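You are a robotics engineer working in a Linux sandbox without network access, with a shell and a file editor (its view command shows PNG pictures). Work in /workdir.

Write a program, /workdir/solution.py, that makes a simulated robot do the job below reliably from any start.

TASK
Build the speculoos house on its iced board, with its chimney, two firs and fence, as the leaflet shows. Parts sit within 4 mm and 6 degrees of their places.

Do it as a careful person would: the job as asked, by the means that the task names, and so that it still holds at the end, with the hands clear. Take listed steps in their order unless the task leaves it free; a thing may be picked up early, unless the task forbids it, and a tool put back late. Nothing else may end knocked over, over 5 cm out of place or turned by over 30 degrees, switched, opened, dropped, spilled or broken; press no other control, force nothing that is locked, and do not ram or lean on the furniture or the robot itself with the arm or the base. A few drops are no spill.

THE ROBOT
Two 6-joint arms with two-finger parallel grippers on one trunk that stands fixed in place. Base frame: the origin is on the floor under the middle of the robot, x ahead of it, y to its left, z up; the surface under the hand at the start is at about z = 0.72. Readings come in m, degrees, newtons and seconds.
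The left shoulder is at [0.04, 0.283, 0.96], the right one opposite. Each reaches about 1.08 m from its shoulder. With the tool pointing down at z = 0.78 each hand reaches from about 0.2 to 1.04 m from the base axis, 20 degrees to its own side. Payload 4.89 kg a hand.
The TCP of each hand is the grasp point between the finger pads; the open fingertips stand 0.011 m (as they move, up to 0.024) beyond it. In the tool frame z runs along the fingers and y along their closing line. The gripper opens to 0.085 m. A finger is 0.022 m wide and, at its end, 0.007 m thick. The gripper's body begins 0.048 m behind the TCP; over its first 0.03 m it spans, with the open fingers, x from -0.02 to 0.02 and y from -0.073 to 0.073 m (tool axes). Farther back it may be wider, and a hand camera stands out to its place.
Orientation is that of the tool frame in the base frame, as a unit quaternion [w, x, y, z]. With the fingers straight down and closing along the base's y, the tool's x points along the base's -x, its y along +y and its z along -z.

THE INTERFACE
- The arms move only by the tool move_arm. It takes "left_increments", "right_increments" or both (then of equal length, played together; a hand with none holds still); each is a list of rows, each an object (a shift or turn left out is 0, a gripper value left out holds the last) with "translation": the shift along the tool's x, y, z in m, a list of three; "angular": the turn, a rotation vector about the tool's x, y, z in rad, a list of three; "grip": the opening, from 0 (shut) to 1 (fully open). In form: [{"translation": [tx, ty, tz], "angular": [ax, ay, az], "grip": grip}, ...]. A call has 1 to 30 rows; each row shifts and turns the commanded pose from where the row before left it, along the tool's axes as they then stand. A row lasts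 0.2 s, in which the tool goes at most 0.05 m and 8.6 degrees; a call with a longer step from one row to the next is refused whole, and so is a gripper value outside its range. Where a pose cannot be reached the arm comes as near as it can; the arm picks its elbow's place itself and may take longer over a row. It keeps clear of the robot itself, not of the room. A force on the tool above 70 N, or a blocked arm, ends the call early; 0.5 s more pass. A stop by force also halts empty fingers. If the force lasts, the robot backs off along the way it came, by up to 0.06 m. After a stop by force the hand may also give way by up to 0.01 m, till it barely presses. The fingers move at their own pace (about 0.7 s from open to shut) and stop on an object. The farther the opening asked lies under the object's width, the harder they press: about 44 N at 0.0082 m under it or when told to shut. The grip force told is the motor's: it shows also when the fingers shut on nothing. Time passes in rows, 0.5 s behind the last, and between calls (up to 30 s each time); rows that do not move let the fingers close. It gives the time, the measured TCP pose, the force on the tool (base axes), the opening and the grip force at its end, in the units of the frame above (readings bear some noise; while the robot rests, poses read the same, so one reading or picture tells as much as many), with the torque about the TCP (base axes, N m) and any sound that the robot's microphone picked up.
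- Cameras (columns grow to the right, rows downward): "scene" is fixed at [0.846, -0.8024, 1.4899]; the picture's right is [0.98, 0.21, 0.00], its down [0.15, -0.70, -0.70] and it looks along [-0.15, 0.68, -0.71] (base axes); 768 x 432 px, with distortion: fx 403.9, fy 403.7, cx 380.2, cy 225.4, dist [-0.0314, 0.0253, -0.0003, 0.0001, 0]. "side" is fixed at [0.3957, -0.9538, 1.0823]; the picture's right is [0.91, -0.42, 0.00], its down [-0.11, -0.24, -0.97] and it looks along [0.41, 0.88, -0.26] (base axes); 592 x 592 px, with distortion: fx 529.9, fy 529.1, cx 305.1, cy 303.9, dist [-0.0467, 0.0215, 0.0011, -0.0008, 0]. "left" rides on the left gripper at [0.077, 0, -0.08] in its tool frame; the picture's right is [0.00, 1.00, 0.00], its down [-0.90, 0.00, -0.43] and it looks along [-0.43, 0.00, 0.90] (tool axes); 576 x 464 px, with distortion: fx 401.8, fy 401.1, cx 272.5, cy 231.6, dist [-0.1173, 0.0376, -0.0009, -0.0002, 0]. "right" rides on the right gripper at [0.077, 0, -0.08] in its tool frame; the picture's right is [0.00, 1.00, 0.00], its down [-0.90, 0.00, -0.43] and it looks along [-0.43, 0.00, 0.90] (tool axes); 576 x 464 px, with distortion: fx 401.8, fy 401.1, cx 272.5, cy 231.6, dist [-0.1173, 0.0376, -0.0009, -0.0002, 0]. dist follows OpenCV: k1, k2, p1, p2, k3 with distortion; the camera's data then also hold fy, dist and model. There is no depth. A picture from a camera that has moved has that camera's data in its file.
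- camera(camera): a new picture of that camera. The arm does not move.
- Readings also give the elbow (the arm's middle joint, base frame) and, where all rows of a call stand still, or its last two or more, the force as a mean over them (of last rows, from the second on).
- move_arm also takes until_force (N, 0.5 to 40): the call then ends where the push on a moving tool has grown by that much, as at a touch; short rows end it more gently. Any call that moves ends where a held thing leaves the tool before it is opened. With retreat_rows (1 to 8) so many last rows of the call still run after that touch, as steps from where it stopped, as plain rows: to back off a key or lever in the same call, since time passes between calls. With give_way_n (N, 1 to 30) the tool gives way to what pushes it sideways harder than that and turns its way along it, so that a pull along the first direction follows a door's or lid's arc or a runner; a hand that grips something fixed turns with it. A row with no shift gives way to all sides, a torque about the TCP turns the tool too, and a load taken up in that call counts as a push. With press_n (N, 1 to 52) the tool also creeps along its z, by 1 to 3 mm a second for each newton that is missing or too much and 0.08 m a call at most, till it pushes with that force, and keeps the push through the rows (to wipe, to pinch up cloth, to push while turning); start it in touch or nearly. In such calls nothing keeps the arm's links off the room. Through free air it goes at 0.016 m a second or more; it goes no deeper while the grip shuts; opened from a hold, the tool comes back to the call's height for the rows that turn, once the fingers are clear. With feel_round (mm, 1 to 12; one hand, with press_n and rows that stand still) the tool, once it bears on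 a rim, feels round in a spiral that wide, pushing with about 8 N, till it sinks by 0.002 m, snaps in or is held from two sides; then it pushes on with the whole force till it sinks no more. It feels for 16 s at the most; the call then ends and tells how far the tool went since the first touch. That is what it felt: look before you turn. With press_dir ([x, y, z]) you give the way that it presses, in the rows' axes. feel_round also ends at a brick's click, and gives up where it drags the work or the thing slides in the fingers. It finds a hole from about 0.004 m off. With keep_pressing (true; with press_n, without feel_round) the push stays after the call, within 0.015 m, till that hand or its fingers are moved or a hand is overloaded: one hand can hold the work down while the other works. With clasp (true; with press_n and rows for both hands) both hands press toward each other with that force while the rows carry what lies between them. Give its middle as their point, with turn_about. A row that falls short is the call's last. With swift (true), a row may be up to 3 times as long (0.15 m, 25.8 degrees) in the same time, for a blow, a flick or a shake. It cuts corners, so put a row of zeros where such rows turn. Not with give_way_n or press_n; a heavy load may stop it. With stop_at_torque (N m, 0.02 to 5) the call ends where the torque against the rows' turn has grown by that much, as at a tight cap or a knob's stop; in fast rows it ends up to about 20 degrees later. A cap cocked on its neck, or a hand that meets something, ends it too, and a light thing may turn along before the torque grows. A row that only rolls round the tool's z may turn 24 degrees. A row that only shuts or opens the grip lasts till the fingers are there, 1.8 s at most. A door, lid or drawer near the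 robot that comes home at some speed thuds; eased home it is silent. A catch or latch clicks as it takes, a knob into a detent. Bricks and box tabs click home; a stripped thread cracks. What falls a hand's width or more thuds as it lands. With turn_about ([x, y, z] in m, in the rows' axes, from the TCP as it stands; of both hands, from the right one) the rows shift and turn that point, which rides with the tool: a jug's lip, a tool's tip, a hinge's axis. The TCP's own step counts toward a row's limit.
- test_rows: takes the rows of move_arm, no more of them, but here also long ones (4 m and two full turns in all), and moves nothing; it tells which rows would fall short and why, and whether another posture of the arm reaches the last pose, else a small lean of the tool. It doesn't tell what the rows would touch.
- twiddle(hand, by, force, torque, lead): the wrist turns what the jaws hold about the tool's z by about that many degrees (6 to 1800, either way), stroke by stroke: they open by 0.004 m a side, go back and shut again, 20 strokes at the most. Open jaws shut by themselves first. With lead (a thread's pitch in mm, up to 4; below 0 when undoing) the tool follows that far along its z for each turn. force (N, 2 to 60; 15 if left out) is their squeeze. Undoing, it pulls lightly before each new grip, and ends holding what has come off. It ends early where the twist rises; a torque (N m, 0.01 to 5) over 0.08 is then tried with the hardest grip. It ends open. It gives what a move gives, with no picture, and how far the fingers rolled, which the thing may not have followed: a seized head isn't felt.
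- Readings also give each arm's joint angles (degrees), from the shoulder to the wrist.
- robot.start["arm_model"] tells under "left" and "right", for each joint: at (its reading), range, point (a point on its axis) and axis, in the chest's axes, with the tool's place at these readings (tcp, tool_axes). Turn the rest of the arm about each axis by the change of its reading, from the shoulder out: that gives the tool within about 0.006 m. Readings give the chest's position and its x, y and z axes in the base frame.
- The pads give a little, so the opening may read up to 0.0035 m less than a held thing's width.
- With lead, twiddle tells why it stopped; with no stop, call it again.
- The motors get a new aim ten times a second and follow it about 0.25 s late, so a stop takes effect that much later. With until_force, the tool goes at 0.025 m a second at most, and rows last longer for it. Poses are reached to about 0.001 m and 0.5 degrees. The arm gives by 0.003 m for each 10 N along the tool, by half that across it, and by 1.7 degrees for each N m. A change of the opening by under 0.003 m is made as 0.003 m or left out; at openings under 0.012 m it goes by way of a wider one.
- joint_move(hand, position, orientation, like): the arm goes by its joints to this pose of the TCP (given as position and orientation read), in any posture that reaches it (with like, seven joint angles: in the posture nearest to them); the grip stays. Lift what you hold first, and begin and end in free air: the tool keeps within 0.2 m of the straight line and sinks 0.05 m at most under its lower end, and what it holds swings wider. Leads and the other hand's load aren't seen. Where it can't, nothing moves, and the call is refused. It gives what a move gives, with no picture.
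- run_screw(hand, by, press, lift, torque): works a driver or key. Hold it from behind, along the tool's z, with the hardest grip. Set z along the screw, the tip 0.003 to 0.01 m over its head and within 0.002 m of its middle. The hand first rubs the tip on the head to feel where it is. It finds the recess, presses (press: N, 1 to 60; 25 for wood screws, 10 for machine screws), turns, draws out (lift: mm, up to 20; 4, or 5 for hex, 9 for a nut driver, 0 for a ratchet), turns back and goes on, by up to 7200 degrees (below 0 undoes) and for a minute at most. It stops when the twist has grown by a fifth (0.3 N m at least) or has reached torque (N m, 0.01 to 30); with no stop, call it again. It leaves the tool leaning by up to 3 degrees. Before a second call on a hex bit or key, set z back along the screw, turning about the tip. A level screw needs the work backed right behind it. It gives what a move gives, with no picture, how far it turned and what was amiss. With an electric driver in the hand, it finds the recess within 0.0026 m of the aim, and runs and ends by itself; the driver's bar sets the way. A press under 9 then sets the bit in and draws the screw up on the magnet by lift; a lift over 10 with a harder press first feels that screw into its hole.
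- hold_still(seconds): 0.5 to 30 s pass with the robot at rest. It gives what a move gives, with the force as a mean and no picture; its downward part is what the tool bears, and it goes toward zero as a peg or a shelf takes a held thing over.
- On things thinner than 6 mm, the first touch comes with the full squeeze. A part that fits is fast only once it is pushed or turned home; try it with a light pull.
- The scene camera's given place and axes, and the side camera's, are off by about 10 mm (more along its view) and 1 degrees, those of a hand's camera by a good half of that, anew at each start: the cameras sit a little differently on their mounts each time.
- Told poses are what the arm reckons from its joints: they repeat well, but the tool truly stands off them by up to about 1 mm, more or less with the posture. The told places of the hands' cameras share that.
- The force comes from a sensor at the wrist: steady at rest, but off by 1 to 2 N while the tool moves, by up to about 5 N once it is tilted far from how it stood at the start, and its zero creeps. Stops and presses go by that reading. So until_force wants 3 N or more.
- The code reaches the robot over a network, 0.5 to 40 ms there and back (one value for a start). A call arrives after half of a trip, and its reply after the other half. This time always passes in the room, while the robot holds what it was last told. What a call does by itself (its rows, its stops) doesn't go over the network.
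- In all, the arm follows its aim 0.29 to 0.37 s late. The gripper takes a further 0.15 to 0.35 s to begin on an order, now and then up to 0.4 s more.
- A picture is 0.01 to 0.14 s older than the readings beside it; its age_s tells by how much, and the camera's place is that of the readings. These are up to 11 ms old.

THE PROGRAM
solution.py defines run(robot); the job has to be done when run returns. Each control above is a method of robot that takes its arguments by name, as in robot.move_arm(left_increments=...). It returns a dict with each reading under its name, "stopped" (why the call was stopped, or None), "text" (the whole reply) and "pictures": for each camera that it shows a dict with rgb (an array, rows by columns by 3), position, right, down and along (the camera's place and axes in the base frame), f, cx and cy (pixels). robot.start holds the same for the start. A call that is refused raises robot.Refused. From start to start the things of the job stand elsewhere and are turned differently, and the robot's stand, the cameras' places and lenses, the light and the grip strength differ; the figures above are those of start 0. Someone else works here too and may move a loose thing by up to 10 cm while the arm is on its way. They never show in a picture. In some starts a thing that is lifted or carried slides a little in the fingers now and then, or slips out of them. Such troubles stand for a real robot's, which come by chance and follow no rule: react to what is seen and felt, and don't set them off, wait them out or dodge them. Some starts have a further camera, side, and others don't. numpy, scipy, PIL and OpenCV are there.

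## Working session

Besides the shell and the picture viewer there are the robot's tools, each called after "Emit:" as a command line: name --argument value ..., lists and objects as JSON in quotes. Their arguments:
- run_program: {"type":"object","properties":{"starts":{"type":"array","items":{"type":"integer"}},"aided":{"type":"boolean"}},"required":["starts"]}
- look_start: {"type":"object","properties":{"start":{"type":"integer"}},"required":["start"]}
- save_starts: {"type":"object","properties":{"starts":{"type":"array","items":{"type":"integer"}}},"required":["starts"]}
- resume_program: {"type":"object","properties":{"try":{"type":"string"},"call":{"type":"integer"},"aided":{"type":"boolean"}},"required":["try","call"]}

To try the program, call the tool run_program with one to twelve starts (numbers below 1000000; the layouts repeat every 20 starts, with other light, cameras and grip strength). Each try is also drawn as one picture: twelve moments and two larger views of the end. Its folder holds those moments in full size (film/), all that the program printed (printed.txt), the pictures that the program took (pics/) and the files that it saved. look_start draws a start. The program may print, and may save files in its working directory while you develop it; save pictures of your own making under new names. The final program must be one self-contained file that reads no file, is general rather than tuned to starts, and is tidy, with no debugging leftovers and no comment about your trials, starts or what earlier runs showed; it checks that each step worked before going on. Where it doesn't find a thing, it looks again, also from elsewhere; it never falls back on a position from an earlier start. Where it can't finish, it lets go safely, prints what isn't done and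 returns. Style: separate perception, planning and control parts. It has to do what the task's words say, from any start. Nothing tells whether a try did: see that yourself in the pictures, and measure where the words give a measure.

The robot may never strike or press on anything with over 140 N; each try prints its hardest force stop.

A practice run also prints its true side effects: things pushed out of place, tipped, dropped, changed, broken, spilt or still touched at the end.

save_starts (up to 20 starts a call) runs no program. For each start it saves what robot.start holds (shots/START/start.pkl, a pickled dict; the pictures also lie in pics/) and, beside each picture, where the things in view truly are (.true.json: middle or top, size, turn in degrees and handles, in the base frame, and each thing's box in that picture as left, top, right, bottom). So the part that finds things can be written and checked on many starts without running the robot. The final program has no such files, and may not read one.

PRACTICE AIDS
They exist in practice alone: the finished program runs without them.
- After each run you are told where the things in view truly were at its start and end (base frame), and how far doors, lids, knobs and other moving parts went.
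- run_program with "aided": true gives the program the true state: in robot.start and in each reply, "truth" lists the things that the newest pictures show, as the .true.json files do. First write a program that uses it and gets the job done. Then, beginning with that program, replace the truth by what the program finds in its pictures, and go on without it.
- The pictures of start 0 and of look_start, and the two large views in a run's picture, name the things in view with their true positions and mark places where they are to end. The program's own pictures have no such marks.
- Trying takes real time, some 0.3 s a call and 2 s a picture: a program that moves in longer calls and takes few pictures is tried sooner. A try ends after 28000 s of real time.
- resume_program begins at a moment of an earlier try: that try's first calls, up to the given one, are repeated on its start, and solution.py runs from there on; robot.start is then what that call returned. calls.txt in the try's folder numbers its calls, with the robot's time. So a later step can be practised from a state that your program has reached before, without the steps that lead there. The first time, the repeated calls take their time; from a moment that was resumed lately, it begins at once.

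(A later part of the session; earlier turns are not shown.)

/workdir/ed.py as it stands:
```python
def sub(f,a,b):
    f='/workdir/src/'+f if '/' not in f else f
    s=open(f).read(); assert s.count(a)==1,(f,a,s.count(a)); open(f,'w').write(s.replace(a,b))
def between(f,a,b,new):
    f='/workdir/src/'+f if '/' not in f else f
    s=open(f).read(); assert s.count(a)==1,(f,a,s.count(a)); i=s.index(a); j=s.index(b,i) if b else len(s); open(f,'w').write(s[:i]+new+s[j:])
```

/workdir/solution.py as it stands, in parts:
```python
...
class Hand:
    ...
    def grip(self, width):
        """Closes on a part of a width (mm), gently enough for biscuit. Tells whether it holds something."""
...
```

```bash
cd /workdir; sed -n '/TAKE/,$p' runs/010_start0/trace.txt | grep -v -e ' stop ' -e HELD | cut -c1-150
```

```text
 120.2 TAKE door gable left [829.7 259.2 727.7] y-88.0 t[-0.  -0.1] spot [  0.   0. 100.] lean 0
 129.4    fit door gable [18] [ 0.2 -0.1  1.2] [0.1 0.  0.1] 0.91 258 
 131.4    fit door gable [18, 19] [-0.1 -0.2  1.3] [-0.  0. -0.] 0.91 471 
 142.2    felt False off [-0.4  0.3 -0.4] dF [-0.2 -0.2  0.1] sq 0.1
 144.8    grip True 6.8 mm 7.2 N
 146.1    TRUE in hand door gable [ 1.9  0.2  0.1 -0.4  0.4]
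 155.0    fit board [21] [-0.1  0.1  0. ] [-0.  0.  0.] 1.00 196 
 162.1    felt True off [ 0.4 -0.  11.6] dF [0.2 0.8 0.9] sq 6.8
 167.4    felt True off [ 0.3 -0.4  4.2] dF [0.6 0.8 1. ] sq 7.1
 170.3    fit door gable [23] [-0.7 -0.5  1.1] [ 0.1  0.  -0.1] 0.90 200 
 170.3 TAKE window gable left [880.  261.1 727.4] y-88.0 t[-0.  0.] spot [  0.   0. 100.] lean 0
 177.3    fit window gable [24] [ 0.3 -0.7  0.9] [ 0.  -0.   0.1] 0.95 280 
 179.5    fit window gable [24, 25] [-0.1 -0.1  1. ] [-0. -0. -0.] 0.84 440 
 184.6    felt False off [ 0.3 -0.1 -0.5] dF [-0.1  0.2  0.4] sq 0.1
 187.3    grip True 6.8 mm 7.1 N
 188.7    TRUE in hand window gable [ 2.1  0.7 -0.6 -0.2 -0.3]
 196.8    fit board [27] [-0.5  0.1  0.7] [-0.  0. -0.] 1.00 67 
 201.5    felt True off [ 0.2  0.2 10.1] dF [-0.6  0.9  1.1] sq 7.4
 207.7    felt True off [ 0.6 -0.4  3. ] dF [ 0.1 -0.4  1.8] sq 7.4
 210.6    fit window gable [29] [-1.1 -0.7  0.6] [-0.1 -0.   0. ] 0.82 199 
 210.6 TAKE side wall left [729.8 255.6 727.3] y-87.9 t[-0.  -0.1] spot [ 0.  0. 58.] lean 0
 216.9    fit side wall [30] [ 0.7 -0.1  0.5] [-0. -0.  0.] 0.93 254 
 218.9    fit side wall [30, 31] [-0.3 -0.2  0.7] [0.1 0.  0.2] 0.80 384 
 224.0    felt False off [ 0.3 -0.5 -0.3] dF [-0.2  0.  -0.2] sq 0.0
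 226.7    grip True 5.7 mm 35.5 N
 228.0    TRUE in hand side wall [ 1.9  0.5 -1.2 -0.1 -0.4]
 235.7    fit board [33] [ 0.5 -0.4  0. ] [-0. -0. -0.] 1.00 250 
 249.8    felt True off [0.8 0.1 2.8] dF [ 0.7 -0.3  0.9] sq 34.2
 252.7    fit side wall [35] [-1.1 -1.3  0.3] [-0.   0.  -0.5] 0.69 122 
 252.7 TAKE side wall left [779.6 257.1 727.3] y-88.3 t[-0.  -0.1] spot [ 0.  0. 58.] lean 0
 259.3    fit side wall [36] [ 0.4 -0.6  0.6] [-0.1 -0.   0.5] 0.89 268 
 261.2    fit side wall [36, 37] [-0.4 -0.3  0.5] [-0.2  0.   0.4] 0.77 386 
 266.6    felt False off [-0.4 -0.3 -0.8] dF [-0.2  0.3  0.3] sq 0.1
 269.1    grip True 6.8 mm 7.8 N
 270.4    TRUE in hand side wall [ 2.1  0.3 -0.5 -0.2  0.1]
 277.9    fit board [39] [-0.1 -0.2 -0.3] [-0. -0.  0.] 1.00 222 
 287.9    TRUE in hand side wall [ 1.2  0.3 -0.3  2.9  0.3]
 292.4    TRUE in hand side wall [ 1.   0.3 -1.   1.   0.3]
 293.4    felt True off [-0.4 -0.   3.4] dF [ 0.6 -0.2  0.7] sq 8.0
 296.3    fit side wall [41] [-1.5 -1.3  0.1] [ 0.1  0.  -0. ] 0.95 175 
 305.2 TAKE roof right [ 897.4 -410.1  724.7] y-33.4 t[2. 1.] spot [12.  0. 22.] lean 0
 314.7    fit roof [42] [-2.8 -1.4  5. ] [-1.   1.  -0.2] 0.69 262 
 317.0    fit roof [42, 43] [-0.  -0.5 -1.1] [ 0.1  0.6 -0.1] 0.77 561 
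 322.1    felt False off [0.5 0.2 0.5] dF [-0.1 -0.4 -0.3] sq 0.1
 324.7    grip True 23.7 mm 11.5 N
 325.9    TRUE in hand roof [-0.4 -0.2 -0.4 -0.3  0.2]
 331.4    fit board [45] [ 1.3 -1.3  0.6] [-0.  -0.   0.5] 1.00 166 
 337.8    felt True off [ 0.1 -0.4  2.8] dF [ 0.  -0.1  0.3] sq 12.4
 340.7    fit roof [47] [ 0.6  0.1 -0.4] [ 0.4 -1.   0.4] 0.75 280 
 340.7 TAKE roof right [ 707.7 -393.8  733. ] y-89.8 t[ 0.3 -0.7] spot [12.  0. 22.] lean 0
 345.3    fit roof [48] [ 0.3 -0.7 -3. ] [ 0.9 -0.6 -0. ] 0.81 329 
 348.3    fit roof [48, 49] [ 0.1 -0.1  0. ] [-0.1  0.3  0.1] 0.83 616 
 353.5    felt False off [ 0.2  0.4 -0.6] dF [ 0.  -0.1  0.1] sq 0.2
 356.1    grip True 23.7 mm 11.3 N
 357.2    TRUE in hand roof [-0.8  0.3  0.4 -0.8  0.4]
 365.0    TRUE in hand roof [-1.5 -0.3  1.3  1.1  0.4]
 368.6    fit board [51] [2.2 0.9 0.2] [ 0.   0.  -0.2] 1.00 164 
 376.1    felt True off [0.3 0.1 4.6] dF [ 1.  -1.6  0.5] sq 11.7
 379.2    fit roof [53] [ 0.4 -0.2 -0.2] [ 0.  -0.5  0.3] 0.80 218 
 379.2 TAKE chimney right [ 611.1 -391.   721.4] y127.8 t[ 0.2 -1.2] spot [ 0.  0. 32.] lean 0
 389.9    fit chimney [54] [ 1.   1.4 -1.5] [ 1.8 -0.4  0.4] 0.97 241 
 394.2    fit chimney [54, 55] [0.1 0.  0.5] [-0.3 -0.  -0. ] 0.87 430 
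 399.3    felt False off [-0.  -0.2  0.2] dF [-0.2  0.2  0.4] sq 0.0
 401.7    grip True 21.6 mm 12.3 N
 402.8    TRUE in hand chimney [-0.5 -0.5 -0.3 -0.6  0.4]
 413.8    fit board [57] [-1.  -0.2 -0.2] [0.  0.  0.1] 1.00 120 
 420.9    felt True off [-0.5 -0.4  4.5] dF [ 0.3 -0.6  2. ] sq 11.8
 423.9    fit chimney [59] [-1.1 -0.7  1.4] [ 0.  -1.1  0.3] 0.82 120 
 423.9 TAKE forked fir right [ 773.5 -289.7  727.9] y-89.7 t[-0.   0.3] spot [ 0.  0. 56.] lean 0
 433.4    fit forked fir [60] [ 0.2 -0.5  0.7] [ 0.3 -0.  -0.2] 0.71 223 
 435.4    fit forked fir [60, 61] [-1.2 -1.4  3.4] [ 0.1 -0.   0. ] 0.80 420 
 440.7    felt False off [-0.1 -0.5 -1. ] dF [-0.2  0.1  0.6] sq 0.0
 443.5    grip True 6.8 mm 9.4 N
 444.8    TRUE in hand forked fir [-1.3 -0.4  2.3 -0.   0.1]
 454.7    fit board [63] [-0.4 -0.6  0.8] [-0.  -0.   0.1] 0.99 83 
 461.5    felt True off [-0.  -0.1 12.8] dF [-0.1  0.1  0.8] sq 8.7
 465.3    felt True off [-0.4  0.4 13.2] dF [ 0.2 -0.7 -0.4] sq 8.5
 469.2    felt True off [ 0.5 -0.5 13.9] dF [-0.4  0.1 -0.2] sq 9.2
 474.7    felt True off [-0.  -0.2  4.6] dF [0.7 0.1 0.9] sq 9.4
 477.6    fit forked fir [65] [-0.3  0.1  0. ] [-0.2 -0.  -0.6] 0.85 166 
 477.6 TAKE forked fir right [ 723.3 -290.1  727.8] y-90.1 t[-0.   0.3] spot [ 0.  0. 56.] lean 0
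 488.7    fit forked fir [66] [ 0.3 -0.   0.6] [ 0.3 -0.  -0. ] 0.66 206 
 490.9    fit forked fir [66, 67] [-1.  -1.   2.8] [ 0.3 -0.   0.3] 0.79 413 
 497.1    felt False off [ 0.5 -0.4 -0.6] dF [0.  0.3 0.3] sq 0.0
 499.7    grip True 6.8 mm 8.6 N
 501.0    TRUE in hand forked fir [-0.7 -0.5  1.6 -0.3 -0.2]
 509.2    fit board [69] [-0.1  1.3 -0.1] [-0. -0. -0.] 1.00 164 
 514.8    felt True off [ 0.3 -0.5 11.4] dF [0.6 0.3 0.7] sq 8.1
 518.5    felt True off [-0.2  0.7 12.4] dF [-0.4 -0.2  0.9] sq 8.1
 523.2    felt True off [-0.2 -0.2 12.8] dF [-0.2 -0.3  0.7] sq 7.8
 529.9    felt True off [ 0.4 -0.   3.7] dF [-0.7  0.   0.9] sq 7.9
 532.8    fit forked fir [71] [-0.4 -0.3  0.3] [-0.2  0.   0.3] 0.82 177 
 532.8 TAKE pointed fir right [ 824.  -289.4  727.9] y-89.9 t[-0.  0.] spot [18.  0. 52.] lean 0
 542.0    fit pointed fir [72] [ 0.7 -1.   1.3] [0.  0.  0.2] 0.76 252 
 543.9    fit pointed fir [72, 73] [-0.9 -1.   3.5] [ 0.1  0.  -0.2] 0.82 406 
 549.1    felt False off [0.1 0.1 0.2] dF [ 0.  -0.6  0.4] sq 0.2
 552.3    grip True 6.8 mm 9.0 N
 553.6    TRUE in hand pointed fir [-0.6  0.2  2.4 -0.  -0.2]
 560.9    fit board [75] [-0.1 -1.1  0.1] [-0. -0. -0.] 0.99 140 
 573.6    felt True off [0.2 0.3 4.5] dF [-0.6 -0.2 -0.5] sq 9.3
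 576.7    fit pointed fir [77] [1.2 0.7 0.9] [-0.1  0.   0.6] 0.90 128 
 576.7 TAKE pointed fir right [ 874.4 -289.1  727.8] y-90.0 t[-0.   0.1] spot [18.  0. 52.] lean 0
 584.7    fit pointed fir [78] [ 1.6 -3.2  1.3] [-0.1  0.   0.1] 0.75 229 
 587.3    fit pointed fir [78, 79] [-0.6  0.5  2.3] [-0.2  0.   0. ] 0.83 376 
 593.3    felt False off [-0.3  0.1 -0.1] dF [-0.1 -0.4  0.5] sq 0.1
 595.8    grip True 6.8 mm 8.5 N
 597.2    TRUE in hand pointed fir [ 0.1 -0.4  0.6 -0.5 -0.1]
 602.7    fit board [81] [-0.  1. -0.] [-0.  0. -0.] 1.00 98 
 616.6    felt True off [-0.4  0.2  3.1] dF [ 0.2 -1.1  0.5] sq 8.6
 619.5    fit pointed fir [83] [-0.7  0.3 -0. ] [-0.4 -0.  -0.2] 0.90 170 
 630.5 TAKE fence left [676.5 207.4 727.4] y-89.0 t[-0.   0.1] spot [18.  0. 30.] lean 0
 641.4    fit fence [84] [-0.1 -0.5  0.7] [-0.1  0.   0.8] 0.97 181 
 643.3    fit fence [84, 85] [ 0.  -0.   0.7] [-0.2 -0.  -0. ] 0.84 352 
 648.6    felt False off [-0.5 -0.3 -0.5] dF [0.9 0.1 0.3] sq 0.0
 651.3    grip True 6.0 mm 35.9 N
 652.6    TRUE in hand fence [ 0.2 -0.2 -1.2 -0.2  0.2]
 659.4    fit board [87] [-1.3  0.2 -1.7] [ 0.  -0.  -0.6] 0.97 71 
 665.7    felt True off [ 0.5 -0.1 11.6] dF [-0.2  0.4  0.5] sq 34.7
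 669.7    felt True off [ 0.2  0.  11.6] dF [ 0.  -0.1  0.7] sq 34.8
 675.2    felt True off [ 0.1 -0.4  3.5] dF [ 0.8 -0.3  0.9] sq 34.9
 678.1    fit fence [89] [-0.1 -2.2  0.6] [-0.1 -0.   0.2] 0.91 190 
 678.1 TAKE fence left [673.4 299.5 727.4] y-88.2 t[-0.  0.] spot [-18.   0.  30.] lean 0
 686.5    fit fence [90] [ 0.5 -1.   0.8] [ 0.1 -0.   0.7] 0.82 172 
 688.4    fit fence [90, 91] [0.1 0.3 0.6] [-0.  -0.  -0.3] 0.76 308 
 698.0    felt False off [ 0.7 -0.7 -0.2] dF [0.2 0.6 0.9] sq 0.1
 700.9    grip True 6.8 mm 9.1 N
 702.1    TRUE in hand fence [ 2.2  0.6 -1.  -0.2  0.4]
 708.4    fit board [93] [-0.1  0.3 -0. ] [0.  0.  0.2] 1.00 70 
 719.0    felt True off [ 0.2 -0.2  3.3] dF [ 0.1 -0.1  0.8] sq 9.7
 722.0    fit fence [95] [-0.  -0.5  0.1] [-0.1  0.   0.5] 0.78 142 
Traceback (most recent call last):
  File "solution.py", line 1497, in run
    try: _run(_Spy(robot))
         ~~~~^^^^^^^^^^^^^
  File "solution.py", line 1422, in run
    Builder(robot).build()
    ~~~~~~~~~~~~~~~~~~~~^^
  File "solution.py", line 1414, in build
    self.use(None)
    ~~~~~~~~^^^^^^
  File "solution.py", line 1250, in use
    return self.hands[name]
           ~~~~~~~~~~^^^^^^
KeyError: None
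```

```bash
cd /workdir; mkdir -p keep; cp -r src keep/src_010; ls -la --time-style=full-iso runs/010_start0 | head; grep -n 'grip' runs/010_start0/calls.txt | head -5; head -30 runs/010_start0/calls.txt | cut -c1-200
```

```text
total 2192
drwxr-xr-x  4 agent agent    4096 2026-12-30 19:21:46.615919364 +0000 .
drwxr-xr-x 14 agent agent    4096 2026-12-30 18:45:20.823827171 +0000 ..
-rw-r--r--  1 agent agent   10774 1970-01-01 00:00:00.000000000 +0000 calls.txt
drwxr-xr-x  2 agent agent    4096 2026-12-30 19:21:46.411919355 +0000 film
-rw-r--r--  1 agent agent 1759146 1970-01-01 00:00:00.000000000 +0000 film.png
-rw-r--r--  1 agent agent  339665 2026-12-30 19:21:01.595917465 +0000 log.pkl
drwxr-xr-x  2 agent agent   12288 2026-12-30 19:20:40.616300573 +0000 pics
-rw-r--r--  1 agent agent     449 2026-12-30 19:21:01.595917465 +0000 printed.txt
-rw-r--r--  1 agent agent   76005 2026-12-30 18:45:20.829353184 +0000 solution.py
1 1.3 s move_arm
2 2.1 s move_arm
3 3.1 s move_arm
4 5.1 s move_arm
5 6.4 s move_arm
6 7.9 s move_arm
7 7.9 s camera
8 11.8 s move_arm
9 12.6 s move_arm
10 13.4 s move_arm
11 17.3 s move_arm
12 18.3 s hold_still
13 18.3 s camera
14 22.6 s move_arm
15 23.6 s hold_still
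16 26.0 s move_arm
17 26.0 s camera
18 28.3 s move_arm
19 28.3 s camera
20 31.4 s move_arm
21 31.4 s camera
22 33.2 s move_arm
23 34.2 s hold_still
24 35.3 s hold_still
25 35.3 s camera
26 37.1 s move_arm
27 37.1 s camera
28 39.4 s move_arm
29 39.4 s camera
30 42.0 s move_arm
```

View /workdir/runs/010_start0/film.png

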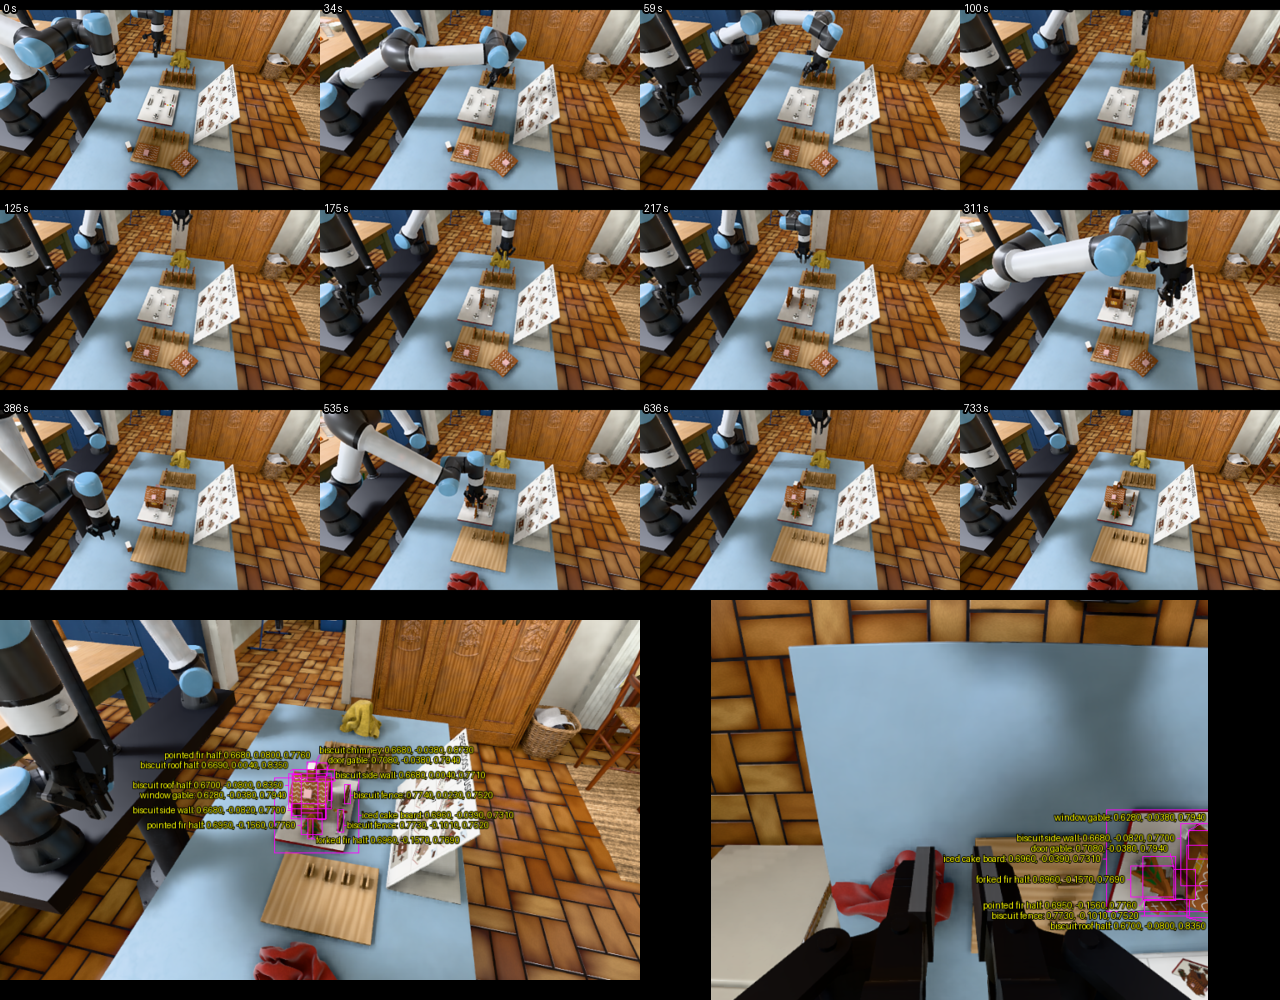

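```bash
cd /workdir; for d in runs/*; do echo $d $(stat -c %y $d/solution.py | cut -c12-19) $(stat -c %y $d/printed.txt | cut -c12-19) $(tail -1 $d/calls.txt) $(ls $d/pics | wc -l); done; ls -l --time-style=full-iso runs/010_start0/pics/*.png | awk '{print substr($7,1,8), $9}' | sed 's/runs.*pics.//' | awk 'NR%6==0' | tr '\n' ';'; echo; awk '{d=$2-p; p=$2; t[$4]+=d; n[$4]++} END{for(k in t) print k, n[k], t[k]}' runs/010_start0/calls.txt
```

```text
runs/002_start0 14:07:20 14:08:00 28 22.6 s camera 34
runs/003_start0 14:09:40 14:12:44 114 123.7 s camera 82
runs/004_start0 14:16:31 14:30:39 248 358.8 s camera 114
runs/005_start0 14:35:03 14:52:52 304 420.4 s camera 96
runs/006_start0 14:59:47 15:07:45 159 211.8 s move_arm 8
runs/007_start21 17:25:11 17:30:03 80 111.0 s move_arm 8
runs/007_start22 17:25:11 17:30:09 80 106.7 s move_arm 8
runs/007_start44 17:25:11 17:29:55 80 109.2 s move_arm 8
runs/007_start66 17:25:12 17:30:03 80 108.1 s move_arm 8
runs/008_start0 18:16:20 18:25:29 183 259.9 s move_arm 70
runs/009_start0 18:37:18 18:42:39 145 208.2 s move_arm 60
runs/010_start0 18:45:20 19:21:01 521 732.6 s hold_still 200
00:00:00 016_right.png;00:00:00 036_right.png;00:00:00 058_left.png;00:00:00 107_left.png;00:00:00 155_left.png;00:00:00 190_left.png;00:00:00 222_left.png;00:00:00 259_right.png;00:00:00 286_right.png;00:00:00 322_right.png;00:00:00 354_right.png;00:00:00 394_right.png;00:00:00 433_right.png;00:00:00 463_right.png;00:00:00 500_left.png;00:00:00 537_left.png;
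camera 96 0.8
move_arm 323 629
hold_still 102 102.8
```

```bash
cd /workdir; tail -32 runs/007_start21/solution.py | cut -c1-220; for s in 21 22 44 66; do echo == $s; cut -c1-200 runs/007_start$s/printed.txt | head -24; done
```

```text
        for i in range(n):
            Ri=R0@Rot.from_rotvec(rv*i/n).as_matrix()
            row={'translation':(Ri.T@(p-p0)/n).tolist(),'angular':(rv/n).tolist()}
            if grip is not None: row['grip']=grip
            rows.append(row)
        for i in range(0,n,30):
            s.last=s.r.move_arm(**{h+'_increments':rows[i:i+30]},**kw)
            if s.last['stopped']: print('stopped',s.last['stopped']); break
        p1,R1=s.pose(h)
        if s.last["stopped"] or np.linalg.norm(p1-p)>0.0025: print(h,"t",s.last['time_s'],'err mm',np.round((p1-p)*1000,1),'deg',round(np.degrees(Rot.from_matrix(R1.T@R).magnitude()),2),'F',s.last[h+'_contact_force'],'w'
        return s.last
    def look(s,h,target,dist,yaw=0,pitch=0):
        R=rz(yaw)@ry(-pitch)@DOWN
        along=R@CAMR[:,2]
        p=np.array(target)-along*dist-R@CAMP
        s.move(h,p,R)
        return s.r.camera(camera=h)
def run(robot):
    x=X(robot); TR=robot.start['truth']
    def find(n): return sorted([t for t in TR if t['name']==n],key=lambda t:t['centre'][0])
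    def heard(): return [l for l in x.last['text'].split('\n') if 'heard' in l]
    def grip(h,ws):
        x.last=robot.move_arm(**{h+'_increments':[{'grip':w/85} for w in ws]}); hd=heard()
        return '(%.1f,%.0f)%s'%(x.last[h+'_gripper_width']*1e3,x.last[h+'_gripper_force'],hd or '')
    def goto(h,t,z,op=16):
        R=rz(t['yaw'] if h=='left' else t['yaw']+180)@DOWN; c=np.array(t['centre'])
        p=x.pose(h)[0]; x.move(h,[p[0],p[1],0.95]); x.move(h,[c[0],c[1],0.95],R,grip=op/85); x.move(h,[c[0],c[1],z+0.035],R);x.move(h,[c[0],c[1],z+0.035],R); x.move(h,[c[0],c[1],z],R,step=0.01,until_force=5)
    for h,n,z in (('left','door gable',0.841),('left','biscuit side wall',0.799),('right','forked fir half',0.797),('right','pointed fir half',0.809)):
        goto(h,find(n)[0],z); o=n[:12]
        for a,b in ((8.5,4.5),(8.5,4.5),(8.5,4),(8.5,4),(8.5,0)):
            grip(h,[a]); o+=' '+grip(h,[b]); grip(h,[16])
        print(o)
== 21
door gable (6.5,29) (6.5,6) (6.0,32) (6.0,6) (6.0,34)
biscuit side (6.7,7) (6.7,9) (6.7,29) (6.5,32) (6.5,34)
forked fir h (6.7,9) (6.5,30) (6.7,10) (6.7,10) (6.5,34)
pointed fir  (6.7,9) (6.7,30) (6.5,31) (6.5,32) (6.5,35)
== 22
door gable (6.7,11) (6.7,10) (6.7,12) (6.7,10) (5.1,39)
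biscuit side (6.7,10) (5.1,34) (5.1,8) (5.1,7) (4.5,38)
forked fir h (6.7,8) (6.7,8) (6.7,12) (6.7,9) (5.1,40)
pointed fir  (6.7,12) (6.7,8) (6.7,13) (6.1,35) (5.1,40)
== 44
door gable (6.8,7) (6.8,6) (6.8,26) (6.8,8) (6.8,30)
biscuit side (6.8,6) (6.8,6) (6.8,26) (6.8,27) (6.5,29)
forked fir h (6.8,8) (6.8,6) (6.8,26) (6.8,8) (6.5,29)
pointed fir  (6.8,8) (6.8,8) (6.8,10) (6.8,11) (6.5,30)
== 66
door gable (5.5,37) (5.1,8) (5.1,7) (5.1,6) (4.7,42)
biscuit side (6.8,9) (5.5,36) (5.5,8) (5.5,7) (5.1,42)
forked fir h (6.8,12) (6.8,11) (5.5,39) (5.1,7) (4.4,42)
pointed fir  (6.8,12) (6.8,9) (6.8,14) (6.1,37) (4.7,43)
```

```bash
cd /workdir; python3 - <<'EOF'
s=open('runs/007_start21/solution.py').read()
i=s.index("        for a,b in ((8.5,4.5)")
s=s[:i]+'''        for k in range(3):
            for a,b in ((9.3,6.1),(9.0,5.7),(16,6.1),(16,5.4)):
                if a<16: grip(h,[a])
                o+=' '+grip(h,[b]); grip(h,[16])
        print(o)
'''
s=s.replace("('left','biscuit side wall',0.799),('right','forked fir half',0.797),('right','pointed fir half',0.809)","('left','biscuit side wall',0.799),('right','forked fir half',0.797)")
s=s.replace("o=n[:12]","o=n[:4]").replace("'(%.1f,%.0f)%s'","'%.1f/%.0f%s'")
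open('solution.py','w').write(s)
EOF
```

```text
(no output)
```

Emit:
run_program --starts '[21,22,44,66,23]' --aided true

```text
start 21: the program ran to its end; ended at 140 s after 105 calls; force stops 0; side effects: none; picture: runs/011_start21/film.png
truly, at the start (base frame, m): iced cake board middle [0.746, 0.063, 0.731], turned -93.0 degrees; door gable middle [0.781, 0.365, 0.791], turned -88.0 degrees; window gable middle [0.831, 0.367, 0.791], turned -88.0 degrees; biscuit side wall middle [0.731, 0.363, 0.767], turned -88.0 degrees; biscuit fence middle [0.624, 0.405, 0.749], turned -88.0 degrees; biscuit roof half middle [0.652, -0.31, 0.741], turned -90.0 degrees; forked fir half middle [0.718, -0.205, 0.766], turned -90.0 degrees; pointed fir half middle [0.818, -0.205, 0.773], turned -90.0 degrees; biscuit side wall middle [0.681, 0.361, 0.767], turned -88.0 degrees; biscuit fence middle [0.628, 0.313, 0.749], turned -88.0 degrees; biscuit roof half middle [0.782, -0.31, 0.741], turned -90.0 degrees; forked fir half middle [0.668, -0.205, 0.766], turned -90.0 degrees; pointed fir half middle [0.768, -0.205, 0.773], turned -90.0 degrees; biscuit chimney middle [0.627, -0.171, 0.751], turned 93.0 degrees; biscuit wall rack middle [0.726, 0.363, 0.731], turned -88.0 degrees; yellow t-shirt middle [0.711, 0.605, 0.755], its own corners (two of the hem, then the upper outer ends) [[0.624, 0.584, 0.729], [0.705, 0.569, 0.722], [0.789, 0.534, 0.721], [0.67, 0.689, 0.727]], the middle of its top edge [0.796, 0.64, 0.731], 21% lying open
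truly, at the end (base frame, m): iced cake board middle [0.746, 0.063, 0.731], turned -93.0 degrees; door gable middle [0.781, 0.365, 0.791], turned -88.0 degrees; window gable middle [0.831, 0.367, 0.791], turned -88.0 degrees; biscuit side wall middle [0.731, 0.363, 0.767], turned -88.0 degrees; biscuit fence middle [0.624, 0.405, 0.749], turned -88.0 degrees; biscuit roof half middle [0.652, -0.31, 0.741], turned -90.0 degrees; forked fir half middle [0.718, -0.205, 0.766], turned -90.0 degrees; pointed fir half middle [0.818, -0.205, 0.773], turned -90.0 degrees; biscuit side wall middle [0.68, 0.361, 0.767], turned -88.0 degrees; biscuit fence middle [0.628, 0.313, 0.749], turned -88.0 degrees; biscuit roof half middle [0.782, -0.31, 0.741], turned -90.0 degrees; forked fir half middle [0.667, -0.205, 0.766], turned -90.0 degrees; pointed fir half middle [0.768, -0.205, 0.773], turned -90.0 degrees; biscuit chimney middle [0.627, -0.171, 0.751], turned 93.0 degrees; biscuit wall rack middle [0.726, 0.363, 0.731], turned -88.0 degrees; biscuit roof rack middle [0.718, -0.26, 0.731], turned -90.0 degrees
door 6.7/5 6.7/6 6.7/5 6.7/5 6.7/6 6.7/6 6.7/5 6.7/4 6.7/2 6.7/5 6.7/4 6.7/4
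bisc 7.3/0 6.7/28 6.7/2 6.7/4 6.7/1 6.7/4 6.7/4 6.7/5 6.7/1 6.7/4 6.7/4 6.7/4
fork 6.7/4 6.7/4 6.7/4 6.5/30 6.7/4 6.7/6 6.7/0 6.5/31 6.7/2 6.7/1 6.7/4 6.7/4

start 22: the program ran to its end; ended at 136 s after 105 calls; force stops 0; side effects: none; picture: runs/011_start22/film.png
truly, at the start (base frame, m): iced cake board middle [0.707, -0.005, 0.731], turned -88.0 degrees; door gable middle [0.723, 0.313, 0.791], turned -89.0 degrees; window gable middle [0.773, 0.314, 0.791], turned -89.0 degrees; biscuit side wall middle [0.673, 0.312, 0.767], turned -89.0 degrees; biscuit fence middle [0.567, 0.356, 0.749], turned -89.0 degrees; biscuit roof half middle [0.581, -0.346, 0.741], turned 110.0 degrees; forked fir half middle [0.672, -0.24, 0.766], turned -90.0 degrees; pointed fir half middle [0.772, -0.24, 0.773], turned -90.0 degrees; biscuit side wall middle [0.623, 0.311, 0.767], turned -89.0 degrees; biscuit fence middle [0.569, 0.264, 0.749], turned -89.0 degrees; biscuit roof half middle [0.8, -0.365, 0.741], turned 60.0 degrees; forked fir half middle [0.622, -0.24, 0.766], turned -90.0 degrees; pointed fir half middle [0.722, -0.24, 0.773], turned -90.0 degrees; biscuit chimney middle [0.587, -0.246, 0.751], turned 177.0 degrees; biscuit wall rack middle [0.668, 0.312, 0.731], turned -89.0 degrees; biscuit roof rack middle [0.672, -0.295, 0.731], turned -90.0 degrees
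truly, at the end (base frame, m): iced cake board middle [0.707, -0.005, 0.731], turned -88.0 degrees; door gable middle [0.723, 0.313, 0.791], turned -89.0 degrees; window gable middle [0.773, 0.314, 0.791], turned -89.0 degrees; biscuit side wall middle [0.673, 0.312, 0.767], turned -89.0 degrees; biscuit fence middle [0.567, 0.356, 0.749], turned -89.0 degrees; biscuit roof half middle [0.581, -0.346, 0.741], turned 110.0 degrees; forked fir half middle [0.672, -0.24, 0.766], turned -90.0 degrees; pointed fir half middle [0.772, -0.24, 0.773], turned -90.0 degrees; biscuit side wall middle [0.623, 0.311, 0.768], turned -89.0 degrees; biscuit fence middle [0.569, 0.264, 0.749], turned -89.0 degrees; biscuit roof half middle [0.8, -0.365, 0.741], turned 60.0 degrees; forked fir half middle [0.622, -0.24, 0.766], turned -90.0 degrees; pointed fir half middle [0.722, -0.24, 0.773], turned -90.0 degrees; biscuit chimney middle [0.587, -0.246, 0.751], turned 177.0 degrees; biscuit wall rack middle [0.668, 0.312, 0.731], turned -89.0 degrees; biscuit roof rack middle [0.672, -0.295, 0.731], turned -90.0 degrees
door 6.7/4 6.7/5 6.7/5 6.7/6 6.7/1 5.6/34 6.1/0 6.1/0 6.1/0 5.6/1 6.1/0 6.1/0
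bisc 6.7/1 6.7/7 6.7/0 5.6/34 6.1/0 6.1/0 6.1/0 5.6/0 5.1/2 5.1/2 6.1/0 6.1/0
fork 6.7/3 6.1/34 6.1/0 6.1/0 6.4/0 5.6/5 6.1/0 6.1/0 6.4/0 6.1/0 6.1/0 6.4/0

start 44: the program ran to its end; ended at 138 s after 105 calls; force stops 0; side effects: none; picture: runs/011_start44/film.png
truly, at the start (base frame, m): iced cake board middle [0.603, -0.03, 0.731], turned 86.0 degrees; door gable middle [0.734, 0.268, 0.791], turned -89.0 degrees; window gable middle [0.784, 0.269, 0.791], turned -89.0 degrees; biscuit side wall middle [0.684, 0.267, 0.767], turned -89.0 degrees; biscuit fence middle [0.578, 0.31, 0.749], turned -89.0 degrees; biscuit roof half middle [0.617, -0.393, 0.741], turned -86.0 degrees; forked fir half middle [0.675, -0.284, 0.766], turned -86.0 degrees; pointed fir half middle [0.775, -0.278, 0.773], turned -86.0 degrees; biscuit side wall middle [0.634, 0.266, 0.767], turned -89.0 degrees; biscuit fence middle [0.58, 0.218, 0.749], turned -89.0 degrees; biscuit roof half middle [0.747, -0.385, 0.741], turned -86.0 degrees; forked fir half middle [0.625, -0.287, 0.766], turned -86.0 degrees; pointed fir half middle [0.725, -0.281, 0.773], turned -86.0 degrees; biscuit chimney middle [0.482, -0.322, 0.742], turned -47.0 degrees; biscuit roof rack middle [0.679, -0.339, 0.731], turned -86.0 degrees; biscuit wall rack middle [0.679, 0.267, 0.731], turned -89.0 degrees
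truly, at the end (base frame, m): iced cake board middle [0.603, -0.03, 0.731], turned 86.0 degrees; door gable middle [0.734, 0.268, 0.791], turned -89.0 degrees; window gable middle [0.784, 0.269, 0.791], turned -89.0 degrees; biscuit side wall middle [0.684, 0.267, 0.767], turned -89.0 degrees; biscuit fence middle [0.578, 0.31, 0.749], turned -89.0 degrees; biscuit roof half middle [0.617, -0.393, 0.741], turned -86.0 degrees; forked fir half middle [0.675, -0.284, 0.766], turned -86.0 degrees; pointed fir half middle [0.775, -0.278, 0.773], turned -86.0 degrees; biscuit side wall middle [0.634, 0.266, 0.767], turned -89.0 degrees; biscuit fence middle [0.58, 0.218, 0.749], turned -89.0 degrees; biscuit roof half middle [0.747, -0.385, 0.741], turned -86.0 degrees; forked fir half middle [0.625, -0.287, 0.766], turned -86.0 degrees; pointed fir half middle [0.725, -0.281, 0.773], turned -86.0 degrees; biscuit chimney middle [0.482, -0.322, 0.742], turned -47.0 degrees; biscuit wall rack middle [0.679, 0.267, 0.731], turned -89.0 degrees; biscuit roof rack middle [0.679, -0.339, 0.731], turned -86.0 degrees
door 6.8/2 6.8/3 6.8/3 6.8/4 7.2/0 6.8/25 6.8/2 6.8/4 6.8/3 6.8/4 6.8/4 6.8/3
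bisc 6.8/2 6.8/24 6.8/2 6.8/3 6.8/4 6.8/6 6.8/5 6.8/4 7.2/0 6.8/24 6.8/3 6.8/3
fork 6.8/3 6.8/4 6.8/4 6.8/4 6.8/3 6.8/3 6.8/3 6.8/3 6.8/3 6.8/4 6.8/4 6.8/3

start 66: the program ran to its end; ended at 139 s after 105 calls; force stops 0; side effects: none; picture: runs/011_start66/film.png
truly, at the start (base frame, m): iced cake board middle [0.721, -0.03, 0.731], turned -85.0 degrees; door gable middle [0.771, 0.265, 0.791], turned -86.0 degrees; window gable middle [0.82, 0.269, 0.791], turned -86.0 degrees; biscuit side wall middle [0.721, 0.261, 0.767], turned -86.0 degrees; biscuit fence middle [0.613, 0.299, 0.749], turned -86.0 degrees; biscuit roof half middle [0.599, -0.428, 0.741], turned 162.0 degrees; forked fir half middle [0.717, -0.306, 0.766], turned -91.0 degrees; pointed fir half middle [0.817, -0.308, 0.773], turned -91.0 degrees; biscuit side wall middle [0.671, 0.257, 0.767], turned -86.0 degrees; biscuit fence middle [0.62, 0.207, 0.749], turned -86.0 degrees; biscuit roof half middle [0.762, -0.422, 0.741], turned 12.0 degrees; forked fir half middle [0.667, -0.305, 0.766], turned -91.0 degrees; pointed fir half middle [0.767, -0.307, 0.773], turned -91.0 degrees; biscuit chimney middle [0.579, -0.29, 0.746], turned -38.0 degrees; biscuit roof rack middle [0.716, -0.361, 0.731], turned -91.0 degrees; biscuit wall rack middle [0.716, 0.261, 0.731], turned -86.0 degrees
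truly, at the end (base frame, m): iced cake board middle [0.721, -0.03, 0.731], turned -85.0 degrees; door gable middle [0.771, 0.265, 0.791], turned -86.0 degrees; window gable middle [0.82, 0.269, 0.791], turned -86.0 degrees; biscuit side wall middle [0.721, 0.261, 0.767], turned -86.0 degrees; biscuit fence middle [0.613, 0.299, 0.749], turned -86.0 degrees; biscuit roof half middle [0.599, -0.428, 0.741], turned 162.0 degrees; forked fir half middle [0.717, -0.306, 0.766], turned -91.0 degrees; pointed fir half middle [0.817, -0.308, 0.773], turned -91.0 degrees; biscuit side wall middle [0.671, 0.257, 0.767], turned -86.0 degrees; biscuit fence middle [0.62, 0.207, 0.749], turned -86.0 degrees; biscuit roof half middle [0.762, -0.422, 0.741], turned 12.0 degrees; forked fir half middle [0.667, -0.305, 0.766], turned -91.0 degrees; pointed fir half middle [0.767, -0.307, 0.773], turned -91.0 degrees; biscuit chimney middle [0.579, -0.29, 0.746], turned -38.0 degrees; biscuit wall rack middle [0.716, 0.261, 0.731], turned -86.0 degrees; biscuit roof rack middle [0.716, -0.361, 0.731], turned -91.0 degrees
door 7.2/0 6.8/7 7.2/0 5.5/35 5.5/1 6.5/0 6.8/0 5.5/1 6.1/0 5.5/2 6.1/0 6.1/0
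bisc 6.8/5 6.8/5 6.8/6 6.8/7 6.8/4 6.8/7 6.8/0 5.5/37 6.5/0 6.5/0 5.5/3 6.1/0
fork 6.8/2 6.8/8 6.8/6 6.8/6 6.8/1 5.5/36 6.1/0 6.1/0 5.5/0 5.5/0 5.5/1 6.1/0

start 23: the program ran to its end; ended at 143 s after 105 calls; force stops 0; side effects: none; picture: runs/011_start23/film.png
truly, at the start (base frame, m): iced cake board middle [0.609, 0.056, 0.731], turned 146.0 degrees; door gable middle [0.727, 0.35, 0.791], turned -90.0 degrees; window gable middle [0.777, 0.35, 0.791], turned -90.0 degrees; biscuit side wall middle [0.677, 0.35, 0.767], turned -90.0 degrees; biscuit fence middle [0.572, 0.396, 0.749], turned -90.0 degrees; biscuit roof half middle [0.518, -0.28, 0.74], turned 136.0 degrees; forked fir half middle [0.672, -0.19, 0.766], turned -90.0 degrees; pointed fir half middle [0.772, -0.19, 0.773], turned -90.0 degrees; biscuit side wall middle [0.627, 0.35, 0.767], turned -90.0 degrees; biscuit fence middle [0.572, 0.304, 0.749], turned -90.0 degrees; biscuit roof half middle [0.817, -0.31, 0.74], turned -70.0 degrees; forked fir half middle [0.622, -0.19, 0.766], turned -90.0 degrees; pointed fir half middle [0.722, -0.19, 0.773], turned -90.0 degrees; biscuit chimney middle [0.53, -0.171, 0.746], turned -20.0 degrees; biscuit wall rack middle [0.672, 0.35, 0.731], turned -90.0 degrees; biscuit roof rack middle [0.672, -0.245, 0.731], turned -90.0 degrees
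truly, at the end (base frame, m): iced cake board middle [0.609, 0.056, 0.731], turned 146.0 degrees; door gable middle [0.727, 0.35, 0.791], turned -90.0 degrees; window gable middle [0.777, 0.35, 0.791], turned -90.0 degrees; biscuit side wall middle [0.677, 0.35, 0.767], turned -90.0 degrees; biscuit fence middle [0.572, 0.396, 0.749], turned -90.0 degrees; biscuit roof half middle [0.518, -0.28, 0.74], turned 136.0 degrees; forked fir half middle [0.672, -0.19, 0.766], turned -90.0 degrees; pointed fir half middle [0.772, -0.19, 0.773], turned -90.0 degrees; biscuit side wall middle [0.627, 0.35, 0.767], turned -90.0 degrees; biscuit fence middle [0.572, 0.304, 0.749], turned -90.0 degrees; biscuit roof half middle [0.817, -0.31, 0.74], turned -70.0 degrees; forked fir half middle [0.622, -0.191, 0.766], turned -90.0 degrees; pointed fir half middle [0.722, -0.19, 0.773], turned -90.0 degrees; biscuit chimney middle [0.53, -0.171, 0.746], turned -20.0 degrees; biscuit wall rack middle [0.672, 0.35, 0.731], turned -90.0 degrees; biscuit roof rack middle [0.672, -0.245, 0.731], turned -90.0 degrees
door 6.8/2 6.8/3 6.8/2 6.8/19 6.8/1 6.8/3 6.8/2 6.8/18 6.8/1 6.8/18 6.8/1 6.8/18
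bisc 6.8/2 6.8/18 6.8/1 6.8/18 6.8/2 6.8/18 6.8/2 6.8/18 6.8/2 6.8/3 6.8/2 6.8/2
fork 6.8/2 6.8/3 6.8/2 6.8/18 6.8/4 6.8/3 6.8/2 6.8/18 6.8/2 6.8/3 6.8/3 6.8/18
```

```bash
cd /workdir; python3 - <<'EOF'
s=open('runs/007_start21/solution.py').read()
i=s.index("        for a,b in ((8.5,4.5)")
s=s[:i]+'''        for k in range(2):
            for b in (5.0,4.0,3.0):
                grip(h,[9.3]); o+=' '+grip(h,[6.1]); o+='>'+grip(h,[b]); grip(h,[16])
        print(o)
'''
s=s.replace("o=n[:12]","o=n[:4]").replace("'(%.1f,%.0f)%s'","'%.1f/%.0f%s'").replace("    for h,n,z in (('left'","    print(grip('left',[0]),grip('right',[0]))\n    for h,n,z in (('left'")
open('solution.py','w').write(s)
EOF
```

```text
(no output)
```

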